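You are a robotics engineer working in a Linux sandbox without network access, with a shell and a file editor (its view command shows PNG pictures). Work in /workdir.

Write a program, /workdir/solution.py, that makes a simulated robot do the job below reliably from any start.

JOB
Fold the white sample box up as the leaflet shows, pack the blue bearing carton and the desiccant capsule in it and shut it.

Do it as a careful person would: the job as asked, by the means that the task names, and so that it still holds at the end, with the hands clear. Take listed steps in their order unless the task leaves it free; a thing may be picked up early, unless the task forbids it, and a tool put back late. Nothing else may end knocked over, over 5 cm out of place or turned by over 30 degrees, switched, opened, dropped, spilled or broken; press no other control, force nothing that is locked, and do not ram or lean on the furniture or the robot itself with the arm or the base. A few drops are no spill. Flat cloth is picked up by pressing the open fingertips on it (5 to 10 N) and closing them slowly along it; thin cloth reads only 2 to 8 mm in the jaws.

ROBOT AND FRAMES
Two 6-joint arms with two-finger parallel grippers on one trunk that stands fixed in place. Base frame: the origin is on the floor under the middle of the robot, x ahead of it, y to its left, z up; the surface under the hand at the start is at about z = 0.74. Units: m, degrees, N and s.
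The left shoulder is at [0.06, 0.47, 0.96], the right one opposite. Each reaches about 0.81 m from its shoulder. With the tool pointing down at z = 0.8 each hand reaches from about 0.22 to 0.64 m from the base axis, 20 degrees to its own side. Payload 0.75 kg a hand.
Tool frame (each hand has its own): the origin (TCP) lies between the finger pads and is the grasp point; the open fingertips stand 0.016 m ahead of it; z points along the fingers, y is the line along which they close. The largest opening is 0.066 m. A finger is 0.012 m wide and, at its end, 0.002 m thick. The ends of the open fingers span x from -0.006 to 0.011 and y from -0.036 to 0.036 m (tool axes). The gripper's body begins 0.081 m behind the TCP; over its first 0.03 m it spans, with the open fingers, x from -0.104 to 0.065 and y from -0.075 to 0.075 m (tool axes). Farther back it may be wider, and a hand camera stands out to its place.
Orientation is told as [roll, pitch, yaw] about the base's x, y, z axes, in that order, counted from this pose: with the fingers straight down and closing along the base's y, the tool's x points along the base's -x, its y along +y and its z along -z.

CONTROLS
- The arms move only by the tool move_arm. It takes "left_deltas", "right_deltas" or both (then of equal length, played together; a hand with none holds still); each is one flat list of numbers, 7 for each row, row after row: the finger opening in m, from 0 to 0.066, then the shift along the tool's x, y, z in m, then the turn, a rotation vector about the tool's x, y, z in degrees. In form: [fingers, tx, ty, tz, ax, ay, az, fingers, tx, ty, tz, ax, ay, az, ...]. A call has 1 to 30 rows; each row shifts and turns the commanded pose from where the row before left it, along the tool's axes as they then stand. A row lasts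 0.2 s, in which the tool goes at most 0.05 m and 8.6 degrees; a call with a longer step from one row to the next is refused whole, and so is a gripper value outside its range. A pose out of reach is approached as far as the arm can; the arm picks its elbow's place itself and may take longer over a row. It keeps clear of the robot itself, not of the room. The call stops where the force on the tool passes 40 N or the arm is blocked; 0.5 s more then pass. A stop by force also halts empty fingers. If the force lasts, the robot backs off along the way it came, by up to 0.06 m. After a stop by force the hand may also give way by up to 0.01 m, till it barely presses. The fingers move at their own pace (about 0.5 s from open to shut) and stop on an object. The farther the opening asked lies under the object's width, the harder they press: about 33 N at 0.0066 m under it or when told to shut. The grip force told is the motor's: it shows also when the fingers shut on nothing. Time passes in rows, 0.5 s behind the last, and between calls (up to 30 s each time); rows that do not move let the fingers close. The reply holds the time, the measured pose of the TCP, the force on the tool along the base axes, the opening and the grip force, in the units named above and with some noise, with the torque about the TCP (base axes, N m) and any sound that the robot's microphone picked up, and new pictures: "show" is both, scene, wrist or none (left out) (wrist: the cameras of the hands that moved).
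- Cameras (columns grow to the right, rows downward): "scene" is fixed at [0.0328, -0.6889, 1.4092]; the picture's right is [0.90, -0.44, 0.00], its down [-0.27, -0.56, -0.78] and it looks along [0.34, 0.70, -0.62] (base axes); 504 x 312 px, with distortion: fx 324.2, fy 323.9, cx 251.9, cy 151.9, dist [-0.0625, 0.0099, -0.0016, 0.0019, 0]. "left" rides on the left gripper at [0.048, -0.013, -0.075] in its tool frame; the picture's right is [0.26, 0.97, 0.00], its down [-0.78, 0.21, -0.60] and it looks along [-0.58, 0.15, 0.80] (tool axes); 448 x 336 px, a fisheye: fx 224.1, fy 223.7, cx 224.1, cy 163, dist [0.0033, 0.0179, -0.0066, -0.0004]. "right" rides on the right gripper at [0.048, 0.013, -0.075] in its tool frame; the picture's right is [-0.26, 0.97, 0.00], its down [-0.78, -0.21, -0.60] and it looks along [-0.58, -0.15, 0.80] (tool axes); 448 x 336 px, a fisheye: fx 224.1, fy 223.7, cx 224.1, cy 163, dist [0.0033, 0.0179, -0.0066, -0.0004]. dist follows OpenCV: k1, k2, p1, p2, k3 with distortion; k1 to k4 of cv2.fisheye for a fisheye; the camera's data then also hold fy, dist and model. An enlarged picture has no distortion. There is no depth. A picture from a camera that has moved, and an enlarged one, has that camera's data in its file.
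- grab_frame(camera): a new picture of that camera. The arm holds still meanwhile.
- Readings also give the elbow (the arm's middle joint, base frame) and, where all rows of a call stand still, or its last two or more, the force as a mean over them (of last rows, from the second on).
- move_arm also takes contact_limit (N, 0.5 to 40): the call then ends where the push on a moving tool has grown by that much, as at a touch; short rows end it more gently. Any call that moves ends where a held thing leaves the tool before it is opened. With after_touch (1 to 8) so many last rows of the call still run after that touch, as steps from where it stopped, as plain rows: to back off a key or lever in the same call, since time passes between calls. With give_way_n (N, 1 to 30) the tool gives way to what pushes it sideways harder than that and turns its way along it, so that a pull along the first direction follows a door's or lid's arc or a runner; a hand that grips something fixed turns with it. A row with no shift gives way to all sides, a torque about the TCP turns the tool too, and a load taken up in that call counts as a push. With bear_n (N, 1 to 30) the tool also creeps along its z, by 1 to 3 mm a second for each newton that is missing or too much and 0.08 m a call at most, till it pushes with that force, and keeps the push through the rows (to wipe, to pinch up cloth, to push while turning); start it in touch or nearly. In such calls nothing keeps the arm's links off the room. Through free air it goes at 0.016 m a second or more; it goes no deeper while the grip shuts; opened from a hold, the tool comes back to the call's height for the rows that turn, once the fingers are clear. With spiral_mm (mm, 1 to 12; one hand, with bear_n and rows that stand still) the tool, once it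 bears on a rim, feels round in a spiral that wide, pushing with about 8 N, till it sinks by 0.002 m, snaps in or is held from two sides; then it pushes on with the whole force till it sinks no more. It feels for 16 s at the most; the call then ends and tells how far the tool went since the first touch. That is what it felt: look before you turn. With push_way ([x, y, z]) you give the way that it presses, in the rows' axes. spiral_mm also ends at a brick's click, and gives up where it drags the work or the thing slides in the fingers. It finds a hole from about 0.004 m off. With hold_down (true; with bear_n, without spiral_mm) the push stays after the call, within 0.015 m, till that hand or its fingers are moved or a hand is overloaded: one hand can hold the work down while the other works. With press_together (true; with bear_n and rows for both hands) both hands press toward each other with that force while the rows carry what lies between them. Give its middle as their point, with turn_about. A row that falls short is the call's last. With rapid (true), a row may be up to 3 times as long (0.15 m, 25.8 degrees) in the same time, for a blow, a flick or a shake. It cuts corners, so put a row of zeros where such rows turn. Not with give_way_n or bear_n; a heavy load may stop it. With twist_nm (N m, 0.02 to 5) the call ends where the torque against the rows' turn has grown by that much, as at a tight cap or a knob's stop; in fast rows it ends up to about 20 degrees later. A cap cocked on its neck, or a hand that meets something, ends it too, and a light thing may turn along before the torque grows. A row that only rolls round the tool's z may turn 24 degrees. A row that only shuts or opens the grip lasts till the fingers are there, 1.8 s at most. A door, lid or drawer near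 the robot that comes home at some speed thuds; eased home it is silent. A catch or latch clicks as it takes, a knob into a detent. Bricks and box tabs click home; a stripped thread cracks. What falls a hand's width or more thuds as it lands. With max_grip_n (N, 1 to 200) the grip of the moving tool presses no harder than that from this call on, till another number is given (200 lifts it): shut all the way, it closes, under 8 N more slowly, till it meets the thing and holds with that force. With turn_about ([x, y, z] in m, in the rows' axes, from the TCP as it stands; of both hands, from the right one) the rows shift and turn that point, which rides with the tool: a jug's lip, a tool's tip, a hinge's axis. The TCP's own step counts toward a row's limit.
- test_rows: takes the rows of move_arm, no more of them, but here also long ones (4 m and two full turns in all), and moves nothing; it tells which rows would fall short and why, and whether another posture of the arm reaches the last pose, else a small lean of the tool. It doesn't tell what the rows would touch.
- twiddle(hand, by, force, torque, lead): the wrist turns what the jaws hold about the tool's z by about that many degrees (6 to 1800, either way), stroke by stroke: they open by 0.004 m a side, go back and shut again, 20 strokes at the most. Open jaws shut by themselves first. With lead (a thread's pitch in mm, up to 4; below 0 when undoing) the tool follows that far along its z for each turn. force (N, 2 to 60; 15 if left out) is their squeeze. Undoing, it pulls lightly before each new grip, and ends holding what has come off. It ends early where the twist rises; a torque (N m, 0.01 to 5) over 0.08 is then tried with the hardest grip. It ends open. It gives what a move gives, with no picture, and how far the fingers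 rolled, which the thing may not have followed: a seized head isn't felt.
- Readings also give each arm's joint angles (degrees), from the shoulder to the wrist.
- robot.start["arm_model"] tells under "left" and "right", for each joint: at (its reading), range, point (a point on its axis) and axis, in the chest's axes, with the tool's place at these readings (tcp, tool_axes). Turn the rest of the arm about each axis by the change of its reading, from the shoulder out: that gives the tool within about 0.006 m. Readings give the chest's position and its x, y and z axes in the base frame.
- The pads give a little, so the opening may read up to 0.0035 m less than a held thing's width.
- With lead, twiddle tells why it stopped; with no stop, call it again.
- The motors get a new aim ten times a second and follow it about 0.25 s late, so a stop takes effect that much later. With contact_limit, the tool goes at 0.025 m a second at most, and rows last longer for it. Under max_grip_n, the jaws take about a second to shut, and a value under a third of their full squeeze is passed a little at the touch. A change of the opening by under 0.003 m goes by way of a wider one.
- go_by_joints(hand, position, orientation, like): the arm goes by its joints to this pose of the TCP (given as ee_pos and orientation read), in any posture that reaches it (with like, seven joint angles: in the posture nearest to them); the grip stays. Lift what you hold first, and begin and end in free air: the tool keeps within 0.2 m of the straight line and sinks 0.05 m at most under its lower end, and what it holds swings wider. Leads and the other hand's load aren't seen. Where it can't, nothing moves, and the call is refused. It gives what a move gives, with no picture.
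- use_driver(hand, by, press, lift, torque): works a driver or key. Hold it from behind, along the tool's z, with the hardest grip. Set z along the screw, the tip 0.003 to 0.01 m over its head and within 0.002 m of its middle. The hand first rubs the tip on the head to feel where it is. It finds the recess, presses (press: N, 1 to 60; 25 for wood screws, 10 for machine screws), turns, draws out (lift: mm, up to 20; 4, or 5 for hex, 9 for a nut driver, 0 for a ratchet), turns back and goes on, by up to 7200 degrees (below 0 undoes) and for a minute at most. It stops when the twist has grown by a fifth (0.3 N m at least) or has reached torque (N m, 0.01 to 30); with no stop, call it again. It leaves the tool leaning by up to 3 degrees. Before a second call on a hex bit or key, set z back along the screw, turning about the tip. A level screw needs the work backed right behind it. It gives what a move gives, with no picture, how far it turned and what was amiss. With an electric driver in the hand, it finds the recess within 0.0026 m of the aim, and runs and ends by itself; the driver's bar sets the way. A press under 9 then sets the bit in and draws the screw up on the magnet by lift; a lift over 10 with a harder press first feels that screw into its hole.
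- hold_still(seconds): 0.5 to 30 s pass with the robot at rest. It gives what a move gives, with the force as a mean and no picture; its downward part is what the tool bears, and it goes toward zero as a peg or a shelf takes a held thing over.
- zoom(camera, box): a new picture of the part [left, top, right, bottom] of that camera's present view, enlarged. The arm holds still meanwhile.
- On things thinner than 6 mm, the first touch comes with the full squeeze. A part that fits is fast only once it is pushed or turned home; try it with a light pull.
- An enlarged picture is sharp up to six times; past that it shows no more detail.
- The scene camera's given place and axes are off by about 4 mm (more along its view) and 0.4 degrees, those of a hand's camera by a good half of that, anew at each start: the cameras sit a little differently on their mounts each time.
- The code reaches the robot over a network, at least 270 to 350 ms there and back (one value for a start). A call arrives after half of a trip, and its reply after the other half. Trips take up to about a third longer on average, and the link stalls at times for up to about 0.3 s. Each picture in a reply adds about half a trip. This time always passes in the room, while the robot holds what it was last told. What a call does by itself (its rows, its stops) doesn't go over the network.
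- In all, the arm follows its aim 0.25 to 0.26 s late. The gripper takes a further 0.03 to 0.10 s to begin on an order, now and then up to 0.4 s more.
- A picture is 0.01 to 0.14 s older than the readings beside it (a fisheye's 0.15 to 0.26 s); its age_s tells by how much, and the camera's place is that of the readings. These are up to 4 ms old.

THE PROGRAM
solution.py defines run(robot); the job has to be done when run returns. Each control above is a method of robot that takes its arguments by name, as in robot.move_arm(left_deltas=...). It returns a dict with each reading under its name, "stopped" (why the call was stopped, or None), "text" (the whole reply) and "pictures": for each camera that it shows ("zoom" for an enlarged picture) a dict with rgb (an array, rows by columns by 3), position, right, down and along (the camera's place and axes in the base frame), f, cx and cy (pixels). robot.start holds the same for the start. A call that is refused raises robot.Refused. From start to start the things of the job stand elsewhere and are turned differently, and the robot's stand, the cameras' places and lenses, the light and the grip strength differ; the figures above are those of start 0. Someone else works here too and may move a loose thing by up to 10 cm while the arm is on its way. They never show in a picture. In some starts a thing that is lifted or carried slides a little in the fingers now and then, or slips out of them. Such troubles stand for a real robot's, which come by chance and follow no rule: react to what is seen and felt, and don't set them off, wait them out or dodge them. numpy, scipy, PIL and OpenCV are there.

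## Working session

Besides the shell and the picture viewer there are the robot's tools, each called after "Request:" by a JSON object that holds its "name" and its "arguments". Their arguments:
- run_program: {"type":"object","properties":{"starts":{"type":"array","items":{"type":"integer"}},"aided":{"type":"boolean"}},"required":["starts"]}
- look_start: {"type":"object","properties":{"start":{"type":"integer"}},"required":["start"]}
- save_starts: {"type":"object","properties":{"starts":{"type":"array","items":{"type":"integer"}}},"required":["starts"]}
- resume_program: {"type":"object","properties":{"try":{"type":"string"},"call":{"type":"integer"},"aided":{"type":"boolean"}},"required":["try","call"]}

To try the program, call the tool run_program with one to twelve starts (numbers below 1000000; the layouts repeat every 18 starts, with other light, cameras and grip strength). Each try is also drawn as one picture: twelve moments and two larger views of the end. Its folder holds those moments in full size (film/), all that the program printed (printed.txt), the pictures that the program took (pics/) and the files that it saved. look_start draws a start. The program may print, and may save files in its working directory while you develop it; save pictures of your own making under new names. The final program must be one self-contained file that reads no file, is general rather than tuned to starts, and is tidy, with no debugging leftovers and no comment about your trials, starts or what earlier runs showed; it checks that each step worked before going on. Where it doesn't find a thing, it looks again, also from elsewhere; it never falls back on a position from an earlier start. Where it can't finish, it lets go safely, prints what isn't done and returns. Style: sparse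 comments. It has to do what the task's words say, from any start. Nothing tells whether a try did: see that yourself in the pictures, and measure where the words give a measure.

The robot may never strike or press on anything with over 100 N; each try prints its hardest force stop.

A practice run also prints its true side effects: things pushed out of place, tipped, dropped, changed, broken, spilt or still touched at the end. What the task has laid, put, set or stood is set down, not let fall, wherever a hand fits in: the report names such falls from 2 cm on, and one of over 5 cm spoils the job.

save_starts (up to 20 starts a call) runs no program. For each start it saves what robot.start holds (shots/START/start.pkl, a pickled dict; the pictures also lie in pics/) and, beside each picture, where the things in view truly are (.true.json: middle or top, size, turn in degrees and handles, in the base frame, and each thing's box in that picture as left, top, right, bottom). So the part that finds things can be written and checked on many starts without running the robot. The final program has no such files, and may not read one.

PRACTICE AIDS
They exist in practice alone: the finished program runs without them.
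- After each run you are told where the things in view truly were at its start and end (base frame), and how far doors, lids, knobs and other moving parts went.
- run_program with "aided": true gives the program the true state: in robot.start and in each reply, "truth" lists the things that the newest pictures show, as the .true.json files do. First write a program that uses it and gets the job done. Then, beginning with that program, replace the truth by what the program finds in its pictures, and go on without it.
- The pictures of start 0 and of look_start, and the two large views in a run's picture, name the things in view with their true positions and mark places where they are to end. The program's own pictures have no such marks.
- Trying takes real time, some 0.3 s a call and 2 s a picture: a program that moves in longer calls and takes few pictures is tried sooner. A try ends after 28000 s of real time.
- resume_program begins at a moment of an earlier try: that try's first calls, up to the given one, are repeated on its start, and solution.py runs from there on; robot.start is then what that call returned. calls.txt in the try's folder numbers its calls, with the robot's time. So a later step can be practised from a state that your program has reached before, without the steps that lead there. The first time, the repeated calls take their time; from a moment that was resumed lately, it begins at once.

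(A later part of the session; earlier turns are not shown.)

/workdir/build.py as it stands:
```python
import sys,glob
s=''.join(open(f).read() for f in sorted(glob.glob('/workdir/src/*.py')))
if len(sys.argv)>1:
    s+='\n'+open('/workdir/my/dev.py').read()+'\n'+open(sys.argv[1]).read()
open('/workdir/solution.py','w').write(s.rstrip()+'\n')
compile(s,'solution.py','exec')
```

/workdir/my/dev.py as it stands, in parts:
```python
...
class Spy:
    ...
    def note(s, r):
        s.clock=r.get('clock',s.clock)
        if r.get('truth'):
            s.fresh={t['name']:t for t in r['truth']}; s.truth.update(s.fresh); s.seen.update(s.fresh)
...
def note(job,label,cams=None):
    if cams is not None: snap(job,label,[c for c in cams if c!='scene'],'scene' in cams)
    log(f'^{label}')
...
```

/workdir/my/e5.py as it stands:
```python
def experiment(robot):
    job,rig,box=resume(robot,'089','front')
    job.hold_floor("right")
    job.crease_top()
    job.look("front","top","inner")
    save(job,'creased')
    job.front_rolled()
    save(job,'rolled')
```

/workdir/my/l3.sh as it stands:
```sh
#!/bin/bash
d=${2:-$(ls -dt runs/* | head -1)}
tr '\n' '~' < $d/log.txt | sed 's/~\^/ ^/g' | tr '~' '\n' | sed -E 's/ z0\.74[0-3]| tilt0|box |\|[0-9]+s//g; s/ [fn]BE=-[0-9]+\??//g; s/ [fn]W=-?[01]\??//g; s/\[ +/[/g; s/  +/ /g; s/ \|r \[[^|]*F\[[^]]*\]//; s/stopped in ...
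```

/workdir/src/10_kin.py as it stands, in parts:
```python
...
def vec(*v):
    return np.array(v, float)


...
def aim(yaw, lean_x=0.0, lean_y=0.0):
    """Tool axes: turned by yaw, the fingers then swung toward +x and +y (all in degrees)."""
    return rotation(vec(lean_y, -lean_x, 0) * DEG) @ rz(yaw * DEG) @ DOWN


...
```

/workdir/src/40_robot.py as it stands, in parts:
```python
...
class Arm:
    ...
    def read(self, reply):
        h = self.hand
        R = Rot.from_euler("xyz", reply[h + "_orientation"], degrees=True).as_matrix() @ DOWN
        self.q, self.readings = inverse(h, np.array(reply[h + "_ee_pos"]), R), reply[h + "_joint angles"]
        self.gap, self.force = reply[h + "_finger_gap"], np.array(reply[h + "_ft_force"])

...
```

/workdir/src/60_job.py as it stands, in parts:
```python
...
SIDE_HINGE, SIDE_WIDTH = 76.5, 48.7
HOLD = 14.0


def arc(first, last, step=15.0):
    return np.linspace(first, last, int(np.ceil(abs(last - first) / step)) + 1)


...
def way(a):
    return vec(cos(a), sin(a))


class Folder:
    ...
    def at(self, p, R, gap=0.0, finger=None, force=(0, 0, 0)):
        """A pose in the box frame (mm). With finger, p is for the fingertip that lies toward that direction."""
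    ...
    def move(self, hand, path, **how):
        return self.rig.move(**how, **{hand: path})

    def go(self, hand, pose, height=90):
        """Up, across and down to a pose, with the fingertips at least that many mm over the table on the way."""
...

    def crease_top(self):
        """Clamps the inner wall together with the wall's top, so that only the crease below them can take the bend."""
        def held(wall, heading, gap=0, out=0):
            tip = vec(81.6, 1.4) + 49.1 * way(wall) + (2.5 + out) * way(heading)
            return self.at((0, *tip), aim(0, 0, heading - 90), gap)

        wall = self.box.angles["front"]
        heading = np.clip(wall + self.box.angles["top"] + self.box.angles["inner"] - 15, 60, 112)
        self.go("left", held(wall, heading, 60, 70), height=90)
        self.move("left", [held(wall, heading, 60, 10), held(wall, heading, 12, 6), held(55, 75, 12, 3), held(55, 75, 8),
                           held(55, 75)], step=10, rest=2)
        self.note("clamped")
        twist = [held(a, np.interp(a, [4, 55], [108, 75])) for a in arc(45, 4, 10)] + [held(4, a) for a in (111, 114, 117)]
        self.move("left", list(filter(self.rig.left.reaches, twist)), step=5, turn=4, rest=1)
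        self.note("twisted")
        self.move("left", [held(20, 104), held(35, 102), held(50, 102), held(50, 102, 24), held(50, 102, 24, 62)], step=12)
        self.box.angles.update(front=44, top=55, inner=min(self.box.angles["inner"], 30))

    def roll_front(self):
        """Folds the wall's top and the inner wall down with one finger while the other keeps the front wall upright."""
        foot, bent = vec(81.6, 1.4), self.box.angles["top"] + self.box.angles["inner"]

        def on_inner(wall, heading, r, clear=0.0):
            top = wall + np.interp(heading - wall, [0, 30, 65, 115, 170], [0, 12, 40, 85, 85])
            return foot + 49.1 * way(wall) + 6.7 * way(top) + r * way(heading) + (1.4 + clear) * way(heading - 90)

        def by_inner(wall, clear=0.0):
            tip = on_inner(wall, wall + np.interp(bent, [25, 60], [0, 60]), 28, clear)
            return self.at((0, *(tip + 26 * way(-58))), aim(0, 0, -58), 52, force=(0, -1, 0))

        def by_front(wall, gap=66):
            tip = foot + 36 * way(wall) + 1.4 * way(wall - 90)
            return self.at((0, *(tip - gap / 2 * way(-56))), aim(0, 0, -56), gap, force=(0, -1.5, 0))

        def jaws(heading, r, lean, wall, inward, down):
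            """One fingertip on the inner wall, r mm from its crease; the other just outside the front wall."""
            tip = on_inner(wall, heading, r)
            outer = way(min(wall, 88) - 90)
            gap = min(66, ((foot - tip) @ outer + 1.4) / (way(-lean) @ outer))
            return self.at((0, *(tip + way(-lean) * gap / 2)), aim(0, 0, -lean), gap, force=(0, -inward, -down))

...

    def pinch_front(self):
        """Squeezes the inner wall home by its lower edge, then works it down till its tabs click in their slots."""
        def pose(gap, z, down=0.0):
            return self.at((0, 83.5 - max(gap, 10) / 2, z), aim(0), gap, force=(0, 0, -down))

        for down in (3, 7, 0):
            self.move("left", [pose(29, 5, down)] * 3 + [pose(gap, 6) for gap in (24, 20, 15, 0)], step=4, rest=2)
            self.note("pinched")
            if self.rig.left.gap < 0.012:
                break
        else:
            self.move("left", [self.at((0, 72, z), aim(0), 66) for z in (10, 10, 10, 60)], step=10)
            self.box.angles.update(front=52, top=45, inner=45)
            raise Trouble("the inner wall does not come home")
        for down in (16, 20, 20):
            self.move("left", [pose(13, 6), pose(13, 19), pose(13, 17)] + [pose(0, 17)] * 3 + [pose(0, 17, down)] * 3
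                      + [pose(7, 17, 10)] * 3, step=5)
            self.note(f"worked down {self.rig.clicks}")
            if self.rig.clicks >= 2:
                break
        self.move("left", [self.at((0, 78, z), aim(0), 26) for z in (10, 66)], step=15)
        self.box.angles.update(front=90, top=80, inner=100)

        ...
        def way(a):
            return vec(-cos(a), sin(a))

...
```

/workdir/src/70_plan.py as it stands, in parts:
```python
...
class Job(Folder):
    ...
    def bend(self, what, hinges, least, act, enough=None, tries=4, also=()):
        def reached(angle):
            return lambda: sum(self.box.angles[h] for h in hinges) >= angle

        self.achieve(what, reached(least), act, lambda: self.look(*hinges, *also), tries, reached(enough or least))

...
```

```bash
cd /workdir; bash my/l3.sh 34 runs/090_start13 | cut -c1-200
```

```text
crease_top>go [250] 0.341 -0.073 0.6 F=43 T=4 I=25 far=84 fFE=84 near=86 nFE=90 |l*[-1 155 96] e[-1 1 -1] g60 F[8 -8 -4] 
crease_top [251] 0.341 -0.073 0.6 F=56 T=2 I=19 far=84 fFE=84 near=86 nFE=90 |l*[1 112 46] e[1 2 2] g2 F[-10 17 9] ^clamped
crease_top [252] 0.341 -0.073 0.5 F=1 T=69 I=46 far=84 fFE=84 near=86 nFE=90 |l*[1 132 9] e[1 2 2] g2 F[-10 19 6] ^twisted
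crease_top [253] 0.341 -0.073 0.5 F=28 T=34 I=25 far=84 fFE=84 near=86 nFE=90 |l*[-1 102 96] e[-1 2 -6] g24 F[2 -3 -6] 
look>go [254] 0.342 -0.073 0.5 F=28 T=34 I=25 far=84 fFE=84 near=86 nFE=90 |l*[-80 118 158] e[1 1 -2] g66 F[10 -12 -1] ^err -1 1 0 q0.43
CHECKPOINT creased call 256
roll_front>go [257] 0.342 -0.073 0.6 F=28 T=34 I=25 far=84 fFE=84 near=86 nFE=90 |l*[-3 145 77] e[-3 -5 4] g66 F[2 -0 3] 
roll>roll_front [258] 0.350 -0.079 -3.5 F=77 T=62 I=25 far=83 fFE=87 near=86 nFE=90 |l*[15 65 82] e[15 -0 17] g65 F[-1 10 15] 
roll>roll_front [259] 0.350 -0.079 -3.5 F=77 T=75 I=42 far=90 fFE=89 near=90 nFE=91 |l*[6 77 40] e[6 4 -2] g29 F[-5 9 17] ^top
roll>roll_front [260] 0.350 -0.079 -3.5 F=89 T=93 I=66 far=90 fFE=90 near=90 nFE=90 |l*[-2 67 12] e[-2 -0 -3] g32 F[-8 12 4] ^down
roll>pinch_front [261] 0.349 -0.077 -2.9 F=90 T=70 I=110 far=89 fFE=90 near=89 nFE=90 |l*[-4 74 4] e[-4 -4 -2] g8 F[9 -19 -1] ^pinched
roll>pinch_front [262] 0.348 -0.075 -2.3 F=90 T=75 I=105 far=89 fFE=90 near=89 nFE=90 |l*[-5 76 12] e[-5 -3 -5] g9 F[4 -9 2] ^worked down 0
roll>pinch_front [263] 0.347 -0.073 -1.7 F=90 T=79 I=101 far=89 fFE=90 near=89 nFE=90 |l*[-4 78 10] e[-4 -1 -7] g9 F[1 -4 1] ^worked down 0
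roll>pinch_front [264] 0.346 -0.072 -1.7 F=90 T=80 I=101 far=89 fFE=90 near=89 nFE=90 |l*[-3 78 10] e[-3 -0 -7] g9 F[0 -1 1] ^worked down 2
roll>pinch_front [265] 0.346 -0.072 -1.7 F=90 T=79 I=100 far=89 fFE=90 near=89 nFE=90 |l*[2 81 60] e[2 3 -6] g26 F[2 -2 -7] 
seat_tabs>go [266] 0.346 -0.072 -1.7 F=90 T=79 I=100 far=89 fFE=90 near=89 nFE=90 |l*[1 77 59] e[1 1 -3] g0 F[4 -7 1] 
roll>seat_tabs [267] 0.346 -0.072 -1.7 F=90 T=89 I=90 far=89 fFE=90 near=89 nFE=90 |l*[1 76 52] e[1 -0 0] g0 F[0 -1 25] ^seated
roll>seat_tabs [268] 0.346 -0.072 -1.7 F=89 T=89 I=90 far=89 fFE=90 near=89 nFE=90 |l*[1 79 66] e[1 2 -4] g0 F[2 -2 -7] 
look>go [269] 0.346 -0.072 -1.7 F=89 T=89 I=90 far=89 fFE=90 near=89 nFE=90 |l*[-80 117 159] e[0 0 -1] g66 F[10 -11 -3] ^err -1 1 0 fFE:5 near:-6 nBE:5 q0.38 UNSURE F:0/1
look>go [272] 0.346 -0.072 -1.7 F=89 T=89 I=90 far=89 fFE=90 near=89 nFE=90 |l*[-7 89 189] e[3 3 -1] g66 F[-12 12 -2] ^err 0 0 0 fFE:9 nFE:5 q0.46 UNSURE F:2/1
look>release [275] 0.346 -0.071 -1.7 F=89 T=89 I=90 far=89 fFE=90 near=89 nFE=90 |l [-7 88 189] e[3 2 -1] g66 F[-2 2 2] |r*[-1 -45 23] e[1 1 0] g0 F[7 7 -9] 
look>go [276] 0.346 -0.071 -1.7 F=89 T=89 I=90 far=89 fFE=90 near=89 nFE=90 |l*[-81 157 182] e[-1 1 2] g66 F[9 -11 -1] 
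look>go [277] 0.346 -0.071 -1.7 F=89 T=89 I=90 far=89? fFE=90 near=89 nFE=90 |l [-81 157 182] e[-1 1 2] g66 F[7 -8 -1] |r*[-81 -152 180] e[1 2 0] g66 F[8 7 -2] ^err -1 0 0 fFE:5 nFE:8 q0.42 ^after rol
CHECKPOINT rolled call 280
```

```bash
cd /workdir; python3 - <<'E'
s=open('src/60_job.py').read()
a=s.index('    def crease_top'); b=s.index('    def pinch_front')
s=s[:a]+'''    def crease_top(self):
        """Clamps the inner wall together with the wall's top, so that only the crease below them can take the bend."""
        def held(wall, heading, gap=0, out=0, push=0.0):
            tip = FOOT + 49.1 * way(wall) + (out - 1) * way(heading)
            return self.at((0, *tip), aim(0, 0, heading - 90), gap, force=(0, *way(heading) * -push))

        wall = self.box.angles["front"]
        heading = np.clip(wall + self.box.angles["top"] + self.box.angles["inner"] - 15, 60, 112)
        self.go("left", held(wall, heading, 60, 72), height=90)
        self.move("left", [held(wall, heading, 60, 13), held(wall, heading, 12, 9), held(55, 70, 12, 5), held(55, 66, 8, 0, 1),
                           held(55, 66, 0, 0, 1)], step=10, rest=2)
        self.note("clamped")
        twist = ([held(a, np.interp(a, [6, 55], [108, 66]), 0, np.interp(a, [6, 55], [3, 0]), 2) for a in arc(45, 6, 10)]
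                 + [held(6, a, 0, 3, 2) for a in (111, 114, 117)])
        self.move("left", list(filter(self.rig.left.reaches, twist)), step=5, turn=4, rest=1)
        self.note("twisted")
        self.move("left", [held(a, 104, 0, 3) for a in (20, 35, 50)] + [held(50, 104, 24, out) for out in (3, 65)], step=12)
        self.box.angles.update(front=32, top=50, inner=min(self.box.angles["inner"], 30))

    def roll_front(self):
        """Folds the wall's top and the inner wall down with one finger while the other keeps the front wall upright."""
        def by_front(wall, gap=66, out=0):
            tip = FOOT + 36 * way(wall) + 1.4 * way(wall - 90) + out * way(34)
            return self.at((0, *(tip - gap / 2 * way(-56))), aim(0, 0, -56), gap, force=(0, -1.5 * (not out), 0))

        def jaws(heading, r, lean, wall, inward, down):
            """One fingertip on the inner wall, r mm from its crease; the other just outside the front wall."""
            top = wall + np.interp(heading - wall, [0, 30, 65, 115, 170], [0, 12, 40, 85, 85])
            tip = FOOT + 49.1 * way(wall) + 6.7 * way(top) + r * way(heading) + 1.4 * way(heading - 90)
            outer = way(min(wall, 88) - 90)
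            gap = min(66, ((FOOT - tip) @ outer + 1.4) / (way(-lean) @ outer))
            return self.at((0, *(tip + way(-lean) * gap / 2)), aim(0, 0, -lean), gap, force=(0, -inward, -down))

        under = np.clip(1.35 * self.box.angles["front"] - 24, 3, 60)
        self.go("left", by_front(under, out=65), height=75)
        self.move("left", [by_front(under, out=5)] + [by_front(a) for a in arc(under, 88)], step=10)
        self.note("upright")
        # Pressed close to the two creases, the card bends at the upper one; pressed far out, at the inner one.
        self.move("left", [by_front(88, gap) for gap in (56, 46, 38)] + [jaws(165, 12, 46, 90, 1, 8), jaws(190, 12, 42, 90, 1, 9)],
                  step=3.5, turn=3)
        self.note("top")
        self.move("left", [jaws(182, 28, 30, 88, 1, 3), jaws(185, 42, 20, 88, 1, 3), jaws(203, 42, 12, 88, 1, 3),
                           jaws(222, 42, 5, 89, 0, 3), jaws(240, 43, 0, 90, 0, 3)], step=4, turn=3)
        self.note("down")

'''+s[b:]
s=s.replace("HOLD = 14.0\n","FOOT = vec(81.6, 1.4)\nHOLD = 14.0\n")
open('src/60_job.py','w').write(s)
E
python3 build.py my/e5.py; LIM=12 NOBOX=1 python3 my/mock.py 13 | cut -c1-220 | head
```

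```text
  ! crease_top:1373 joint=3(left q2)
  ! crease_top:1375 joint=8(left q2)
clock 65
```

Request:
{"name": "resume_program", "arguments": {"try": "089_start13", "call": 249, "aided": true}}

```text
start 13: the program ran to its end; ended at 665 s after 31 calls; force stops 0; side effects: none; picture: runs/091_start13/film.png
truly, at the start (base frame, m): white sample box middle [0.436, -0.171, 0.741], turned 146.0 degrees; blue bearing carton middle [0.316, 0.087, 0.75], turned -97.0 degrees; white sample box inside top [0.435, -0.172, 0.743], turned 146.0 degrees; desiccant capsule middle [0.398, 0.146, 0.75], turned -26.0 degrees; white sample box back wall middle [0.376, -0.259, 0.741], turned to -0.0 degrees (shut 90.0, open 0.0); white sample box right back ear middle [0.293, -0.203, 0.741], turned to 0.0 degrees (shut 90.0, open 0.0); white sample box right side middle [0.352, -0.115, 0.741], turned to -0.0 degrees (shut 90.0, open 0.0); white sample box left back ear middle [0.461, -0.315, 0.741], turned to 0.0 degrees (shut 90.0, open 0.0); white sample box left side middle [0.52, -0.227, 0.741], turned to -0.0 degrees (shut 90.0, open 0.0); white sample box lid middle [0.32, -0.343, 0.741], turned to 0.0 degrees (shut 90.0, open 0.0); white sample box front wall middle [0.495, -0.083, 0.741], turned to -0.0 degrees (shut 90.0, open 0.0); white sample box right lid wing middle [0.243, -0.295, 0.741], turned to 0.0 degrees (shut 90.0, open 0.0); white sample box left lid wing middle [0.394, -0.396, 0.741], turned to 0.0 degrees (shut 90.0, open 0.0); white sample box wall top middle [0.511, -0.06, 0.741], turned to -0.0 degrees (shut 90.0, open 0.0); white sample box right front ear middle [0.412, -0.026, 0.741], turned to -0.0 degrees (shut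 90.0, open 0.0); white sample box left front ear middle [0.58, -0.138, 0.741], turned to -0.0 degrees (shut 90.0, open 0.0)
truly, at the end (base frame, m): white sample box middle [0.341, -0.072, 0.741], turned -179.0 degrees; blue bearing carton middle [0.516, 0.193, 0.75], turned -89.0 degrees; white sample box inside top [0.341, -0.073, 0.743], turned -179.0 degrees; desiccant capsule middle [0.429, 0.192, 0.75], turned -16.0 degrees; white sample box right back ear middle [0.25, -0.174, 0.766], turned to -34.4 degrees (shut 90.0, open 0.0); white sample box wall top middle [0.34, 0.007, 0.791], turned to 89.9 degrees (shut 90.0, open 0.0); white sample box right lid wing middle [0.253, -0.283, 0.742], turned to 1.1 degrees (shut 90.0, open 0.0); white sample box front wall middle [0.34, 0.01, 0.766], turned to 89.4 degrees (shut 90.0, open 0.0); white sample box inner wall middle [0.34, 0.003, 0.766], turned to 89.3 degrees (shut 90.0, open 0.0); white sample box lid middle [0.344, -0.279, 0.742], turned to -0.0 degrees (shut 90.0, open 0.0); white sample box back wall middle [0.343, -0.178, 0.742], turned to 0.0 degrees (shut 90.0, open 0.0); white sample box right side middle [0.264, -0.073, 0.766], turned to 89.2 degrees (shut 90.0, open 0.0); white sample box left back ear middle [0.432, -0.173, 0.766], turned to -27.0 degrees (shut 90.0, open 0.0); white sample box lid flap middle [0.345, -0.375, 0.742], turned to 0.0 degrees (shut 90.0, open 0.0); white sample box left lid wing middle [0.435, -0.281, 0.742], turned to 0.1 degrees (shut 90.0, open 0.0); white sample box left side middle [0.418, -0.071, 0.766], turned to 89.2 degrees (shut 90.0, open 0.0)
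truly, parts that move: white sample box back wall turns from 90 (shut) to 0 (open) degrees: -0 at the start, -0 to 0.3 on the way, 0 at the end; white sample box right back ear turns from 90 (shut) to 0 (open) degrees: 0 at the start, -34.5 to 0 on the way, -34.4 at the end; white sample box right side turns from 90 (shut) to 0 (open) degrees: -0 at the start, -0 to 90 on the way, 89.2 at the end; white sample box left back ear turns from 90 (shut) to 0 (open) degrees: 0 at the start, -27.1 to 0 on the way, -27 at the end; white sample box left side turns from 90 (shut) to 0 (open) degrees: -0 at the start, -0 to 90 on the way, 89.2 at the end; white sample box lid turns from 90 (shut) to 0 (open) degrees: 0 at the start, -0.3 to 0 on the way, -0 at the end; white sample box front wall turns from 90 (shut) to 0 (open) degrees: -0 at the start, -0 to 90 on the way, 89.4 at the end; white sample box right lid wing turns from 90 (shut) to 0 (open) degrees: 0 at the start, 0 to 1.1 on the way, 1.1 at the end
   ## heard click, click
```

```bash
cd /workdir; bash my/l3.sh 34 | sed -E 's/ (far|near)=8[0-9]//g' | cut -c1-170 | head -20
```

```text
crease_top>go [250] 0.341 -0.073 0.6 F=43 T=4 I=25 fFE=84 nFE=90 |l*[-2 154 95] e[-2 1 -2] g60 F[9 -10 -4] 
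crease_top [251] 0.342 -0.073 0.5 F=52 I=15 fFE=84 nFE=90 |l*[2 115 44] e[2 5 3] g2 F[-1 6 15] ^clamped
crease_top [252] 0.342 -0.073 0.5 F=2 T=70 I=45 fFE=84 nFE=90 |l*[3 131 9] e[3 1 0] g3 F[-6 13 6] ^twisted
crease_top [253] 0.342 -0.073 0.5 F=28 T=35 I=25 fFE=84 nFE=90 |l*[-2 99 96] e[-2 2 -5] g24 F[-5 11 -2] 
look>go [254] 0.342 -0.073 0.5 F=28 T=35 I=25 fFE=84 nFE=90 |l*[-80 117 159] e[0 0 -1] g66 F[9 -12 -2] ^err -1 1 0 q0.43
CHECKPOINT creased call 256
roll_front>go [257] 0.342 -0.073 0.5 F=28 T=35 I=25 fFE=84 nFE=90 |l*[1 151 75] e[1 -1 3] g66 F[1 -1 4] 
roll>roll_front [258] 0.342 -0.073 0.5 F=87 T=35 I=25 fFE=89 nFE=90 |l*[-0 67 63] e[-0 1 -1] g66 F[-7 11 6] ^upright
roll>roll_front [259] 0.342 -0.073 0.5 F=87 T=84 I=45 fFE=89 nFE=89 |l*[1 77 35] e[1 4 -7] g29 F[-2 4 9] ^top
roll>roll_front [260] 0.342 -0.073 0.5 F=89 T=97 I=56 far=90 fFE=90 near=90 nFE=90 |l*[-2 68 11] e[-2 -0 -3] g31 F[-4 5 5] ^down
roll>pinch_front [261] 0.342 -0.073 0.5 F=90 T=70 I=110 fFE=90 nFE=90 |l*[-2 77 3] e[-2 -1 -3] g8 F[10 -19 -5] ^pinched
roll>pinch_front [262] 0.342 -0.073 0.5 F=90 T=72 I=109 fFE=90 nFE=90 |l*[-2 78 13] e[-2 -1 -4] g9 F[5 -9 1] ^worked down 0
roll>pinch_front [263] 0.342 -0.072 0.6 F=90 T=79 I=101 fFE=90 nFE=90 |l*[-3 79 11] e[-3 0 -6] g9 F[-1 1 1] ^worked down 0
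roll>pinch_front [264] 0.342 -0.072 0.6 F=90 T=81 I=100 fFE=90 nFE=90 |l*[-3 79 12] e[-3 0 -5] g9 F[-1 1 1] ^worked down 2
roll>pinch_front [265] 0.342 -0.072 0.6 F=90 T=80 I=99 fFE=90 nFE=90 |l*[0 79 61] e[0 1 -5] g26 F[2 -1 -7] 
seat_tabs>go [266] 0.342 -0.072 0.6 F=90 T=80 I=99 fFE=90 nFE=90 |l*[-1 78 57] e[-1 1 -5] g0 F[5 -10 0] 
roll>seat_tabs [267] 0.342 -0.072 0.6 F=90 T=89 I=90 fFE=90 nFE=90 |l*[-0 76 52] e[-0 -1 0] g0 F[4 -7 25] ^seated
roll>seat_tabs [268] 0.342 -0.072 0.6 F=89 T=90 I=89 fFE=90 nFE=90 |l*[-0 78 68] e[-0 1 -2] g0 F[1 -2 -7] 
look>go [269] 0.342 -0.072 0.6 F=89 T=90 I=89 fFE=90 nFE=90 |l*[-81 116 160] e[-1 -1 0] g66 F[9 -11 -2] ^err -1 0 0 fFE:5 nFE:5 q0.42 UNSURE F:2/1
look>go [272] 0.342 -0.072 0.6 F=89 T=90 I=89 fFE=90 nFE=90 |l*[-8 88 190] e[2 2 0] g66 F[-11 12 -2] ^err -0 1 0 fFE:7 nFE:5 q0.45 UNSURE F:3/1
```

```bash
cd /workdir; python3 - <<'E'
s=open('src/60_job.py').read()
a=s.index('        self.move("left", [held(wall, heading, 60, 13)'); b=s.index('        self.move("left", list(filter(self.rig.left.reaches, twist))')
s=s[:a]+'''        self.move("left", [held(wall, heading, 60, 10)] + [held(wall, heading, gap) for gap in (50, 50, 30, 12, 0)], step=10, rest=2)
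        self.note("clamped")
        twist = ([held(wall + (4 - wall) * t, heading + (106 - heading) * t, 0, 2 * t, 2 + 4 * t) for t in np.linspace(0, 1, 6)[1:]]
                 + [held(4, a, 0, 2, 7) for a in (110, 114, 117)])
'''+s[b:]
open('src/60_job.py','w').write(s)
E
python3 build.py my/e5.py; LIM=12 NOBOX=1 python3 my/mock.py 13 | cut -c1-220 | head
```

```text
  ! crease_top:1372 joint=3(left q2)
  ! crease_top:1374 joint=8(left q2)
clock 66
```

Request:
{"name": "resume_program", "arguments": {"try": "089_start4", "call": 275, "aided": true}}

```text
start 4: the program ran to its end; ended at 955 s after 106 calls; force stops 1, the hardest at 40 N; side effects: none; picture: runs/092_start4/film.png
truly, at the start (base frame, m): white sample box middle [0.359, -0.254, 0.741], turned 152.0 degrees; blue bearing carton middle [0.365, 0.045, 0.75], turned -134.0 degrees; white sample box inside top [0.358, -0.256, 0.743], turned 152.0 degrees; desiccant capsule middle [0.511, 0.024, 0.75], turned -44.0 degrees; white sample box back wall middle [0.309, -0.348, 0.741], turned to -0.0 degrees (shut 90.0, open 0.0); white sample box left back ear middle [0.398, -0.395, 0.741], turned to 0.0 degrees (shut 90.0, open 0.0); white sample box lid middle [0.261, -0.437, 0.741], turned to 0.0 degrees (shut 90.0, open 0.0); white sample box left lid wing middle [0.34, -0.483, 0.741], turned to 0.0 degrees (shut 90.0, open 0.0); white sample box left side middle [0.448, -0.302, 0.741], turned to -0.0 degrees (shut 90.0, open 0.0); white sample box right front ear middle [0.32, -0.112, 0.741], turned to -0.0 degrees (shut 90.0, open 0.0); white sample box right back ear middle [0.22, -0.3, 0.741], turned to 0.0 degrees (shut 90.0, open 0.0); white sample box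 right lid wing middle [0.18, -0.397, 0.741], turned to 0.0 degrees (shut 90.0, open 0.0); white sample box right side middle [0.27, -0.207, 0.741], turned to -0.0 degrees (shut 90.0, open 0.0); white sample box inner wall middle [0.435, -0.112, 0.741], turned to 0.0 degrees (shut 90.0, open 0.0); white sample box wall top middle [0.422, -0.136, 0.741], turned to -0.0 degrees (shut 90.0, open 0.0); white sample box lid flap middle [0.216, -0.522, 0.741], turned to 0.0 degrees (shut 90.0, open 0.0)
truly, at the end (base frame, m): white sample box middle [0.362, -0.073, 0.741], turned 178.0 degrees; blue bearing carton middle [0.433, 0.187, 0.75], turned -91.0 degrees; white sample box inside top [0.362, -0.074, 0.743], turned 178.0 degrees; desiccant capsule middle [0.523, 0.188, 0.75], turned -54.0 degrees; white sample box right back ear middle [0.265, -0.169, 0.766], turned to -35.8 degrees (shut 90.0, open 0.0); white sample box wall top middle [0.365, 0.006, 0.79], turned to 90.7 degrees (shut 90.0, open 0.0); white sample box right lid wing middle [0.262, -0.279, 0.742], turned to 0.9 degrees (shut 90.0, open 0.0); white sample box front wall middle [0.365, 0.009, 0.766], turned to 89.4 degrees (shut 90.0, open 0.0); white sample box inner wall middle [0.365, 0.002, 0.766], turned to 88.4 degrees (shut 90.0, open 0.0); white sample box lid middle [0.353, -0.28, 0.742], turned to -0.0 degrees (shut 90.0, open 0.0); white sample box back wall middle [0.357, -0.179, 0.742], turned to 0.0 degrees (shut 90.0, open 0.0); white sample box right side middle [0.285, -0.069, 0.766], turned to 89.3 degrees (shut 90.0, open 0.0); white sample box left front ear middle [0.413, 0.004, 0.766], turned to 89.6 degrees (shut 90.0, open 0.0); white sample box left back ear middle [0.442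, -0.181, 0.766], turned to -17.7 degrees (shut 90.0, open 0.0); white sample box lid flap middle [0.349, -0.376, 0.742], turned to 0.0 degrees (shut 90.0, open 0.0); white sample box left lid wing middle [0.443, -0.287, 0.742], turned to 0.2 degrees (shut 90.0, open 0.0)
truly, parts that move: white sample box back wall turns from 90 (shut) to 0 (open) degrees: -0 at the start, -0 to 8.4 on the way, 0 at the end; white sample box left back ear turns from 90 (shut) to 0 (open) degrees: 0 at the start, -30.3 to 0.2 on the way, -17.7 at the end; white sample box lid turns from 90 (shut) to 0 (open) degrees: 0 at the start, -0.4 to 3.5 on the way, -0 at the end; white sample box left lid wing turns from 90 (shut) to 0 (open) degrees: 0 at the start, 0 to 0.3 on the way, 0.2 at the end; white sample box left side turns from 90 (shut) to 0 (open) degrees: -0 at the start, -0.1 to 148.1 on the way, 89.3 at the end; white sample box right front ear turns from 90 (shut) to 0 (open) degrees: -0 at the start, -74.5 to 169.9 on the way, 89.6 at the end; white sample box right back ear turns from 90 (shut) to 0 (open) degrees: 0 at the start, -74.4 to 0.8 on the way, -35.8 at the end; white sample box right lid wing turns from 90 (shut) to 0 (open) degrees: 0 at the start, 0 to 1.4 on the way, 0.9 at the end
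   ## heard click, click
achieve:1634 < front_rolled:1821 < experiment:2063 < run:1964 Unfinished('roll the front wall till its tabs click')
```

```bash
cd /workdir; bash my/l3.sh 34 | sed -E 's/ (far|near)=8[0-9]//g' | cut -c1-170 | head -20
```

```text
hold>go [334] 0.355 -0.076 -1.7 F=89 T=90 I=89 fFE=90 nFE=90 |l [-94 156 181] e[-1 1 1] g66 F[5 -5 -2] |r*[-2 -47 16] e[-2 -2 -2] g0 F[-1 -3 4] 
hold_floor>hold [335] 0.356 -0.075 -1.7 F=89 T=90 I=89 fFE=90 nFE=90 |l [-94 156 181] e[-1 1 1] g66 F[5 -4 -2] |r*[1 -45 2] e[1 0 -1] g0 F[-8 -5 24] 
roll_front>go [336] 0.356 -0.075 -1.7 F=89 T=90 I=89 fFE=90 nFE=90 |l*[-0 134 95] e[-0 -2 -0] g66 F[0 -0 4] 
roll>roll_front [337] 0.356 -0.075 -1.7 F=90 T=90 I=89 fFE=90 nFE=90 |l*[-0 67 65] e[-0 1 -0] g66 F[-8 11 6] ^upright
roll>roll_front [338] 0.357 -0.076 -2.3 F=89 T=89 I=90 fFE=90 nFE=90 |l*[-6 79 29] e[-6 5 -14] g29 F[-6 5 7] ^top
roll>roll_front [339] 0.357 -0.076 -2.3 F=89 T=89 I=91 fFE=90 nFE=90 |l*[-1 71 9] e[-1 3 -5] g31 F[-10 16 3] ^down
roll>pinch_front [340] 0.358 -0.076 -2.3 F=90 T=89 I=92 fFE=90 nFE=90 |l*[1 80 2] e[1 1 -4] g8 F[12 -17 -0] ^pinched
roll>pinch_front [341] 0.357 -0.075 -1.7 F=90 T=88 I=92 fFE=90 nFE=90 |l*[0 81 12] e[0 2 -5] g9 F[-4 5 1] ^worked down 2
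roll>pinch_front [342] 0.357 -0.075 -1.7 F=89 T=87 I=92 fFE=90 nFE=90 |l*[0 80 61] e[0 2 -5] g26 F[2 -3 -7] 
seat_tabs>go [343] 0.357 -0.075 -1.7 F=89 T=87 I=92 fFE=90 nFE=90 |l*[1 77 62] e[1 1 -0] g0 F[2 -2 4] 
roll>seat_tabs [344] 0.357 -0.075 -1.7 F=90 T=90 I=89 fFE=90 nFE=90 |l*[-1 76 50] e[-1 -1 -2] g0 F[8 -13 30] ^seated
roll>seat_tabs [345] 0.357 -0.075 -1.7 F=89 T=91 I=88 fFE=90 nFE=90 |l*[-0 77 65] e[-0 1 -5] g0 F[3 -2 -8] 
look>go [346] 0.358 -0.075 -1.7 F=89 T=91 I=88 fFE=90 nFE=90 |l*[-93 116 159] e[-1 1 -1] g66 F[10 -11 -2] ^err 0 0 -0 nFE:9 q0.46 UNSURE F:1/1
look>go [349] 0.358 -0.075 -1.7 F=89 T=91 I=88 fFE=90 nFE=90 |l*[-20 88 190] e[1 1 -0] g66 F[-13 12 -2] ^err 0 0 -0 I:-29 nFE:5 q0.46 UNSURE F:3/1
look>release [352] 0.359 -0.074 -1.7 F=89 T=91 I=88 fFE=90 nFE=90 |l [-20 88 190] e[1 0 -0] g66 F[-9 10 -1] |r*[1 -45 21] e[1 0 -2] g0 F[7 6 -9] 
look>go [353] 0.359 -0.074 -1.7 F=89 T=91 I=88 fFE=90 nFE=90 |l*[-94 156 180] e[-1 0 0] g66 F[9 -10 -1] 
look>go [354] 0.359 -0.074 -1.7 F=89 T=91 I=88? fFE=90 nFE=90 |l [-94 156 180] e[-1 0 0] g66 F[8 -9 -2] |r*[-84 -153 180] e[1 1 -0] g66 F[8 7 -3] ^err 0 -0 -0 T:-39 q0.44
hold>go [358] 0.359 -0.074 -1.7 F=89 T=91 I=88 fFE=90 nFE=90 |l [-98 154 181] e[-2 1 1] g66 F[6 -6 -2] |r*[-1 -47 16] e[-1 -2 -2] g0 F[-2 -3 4] 
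hold_floor>hold [359] 0.359 -0.073 -1.7 F=89 T=91 I=88 fFE=90 nFE=90 |l [-98 154 181] e[-2 1 1] g66 F[5 -6 -2] |r*[1 -45 2] e[1 0 -1] g0 F[-2 -3 21] 
roll_front>go [360] 0.359 -0.073 -1.7 F=89 T=91 I=88 fFE=90 nFE=90 |l*[1 135 95] e[1 -1 -0] g66 F[1 -2 4] 
```

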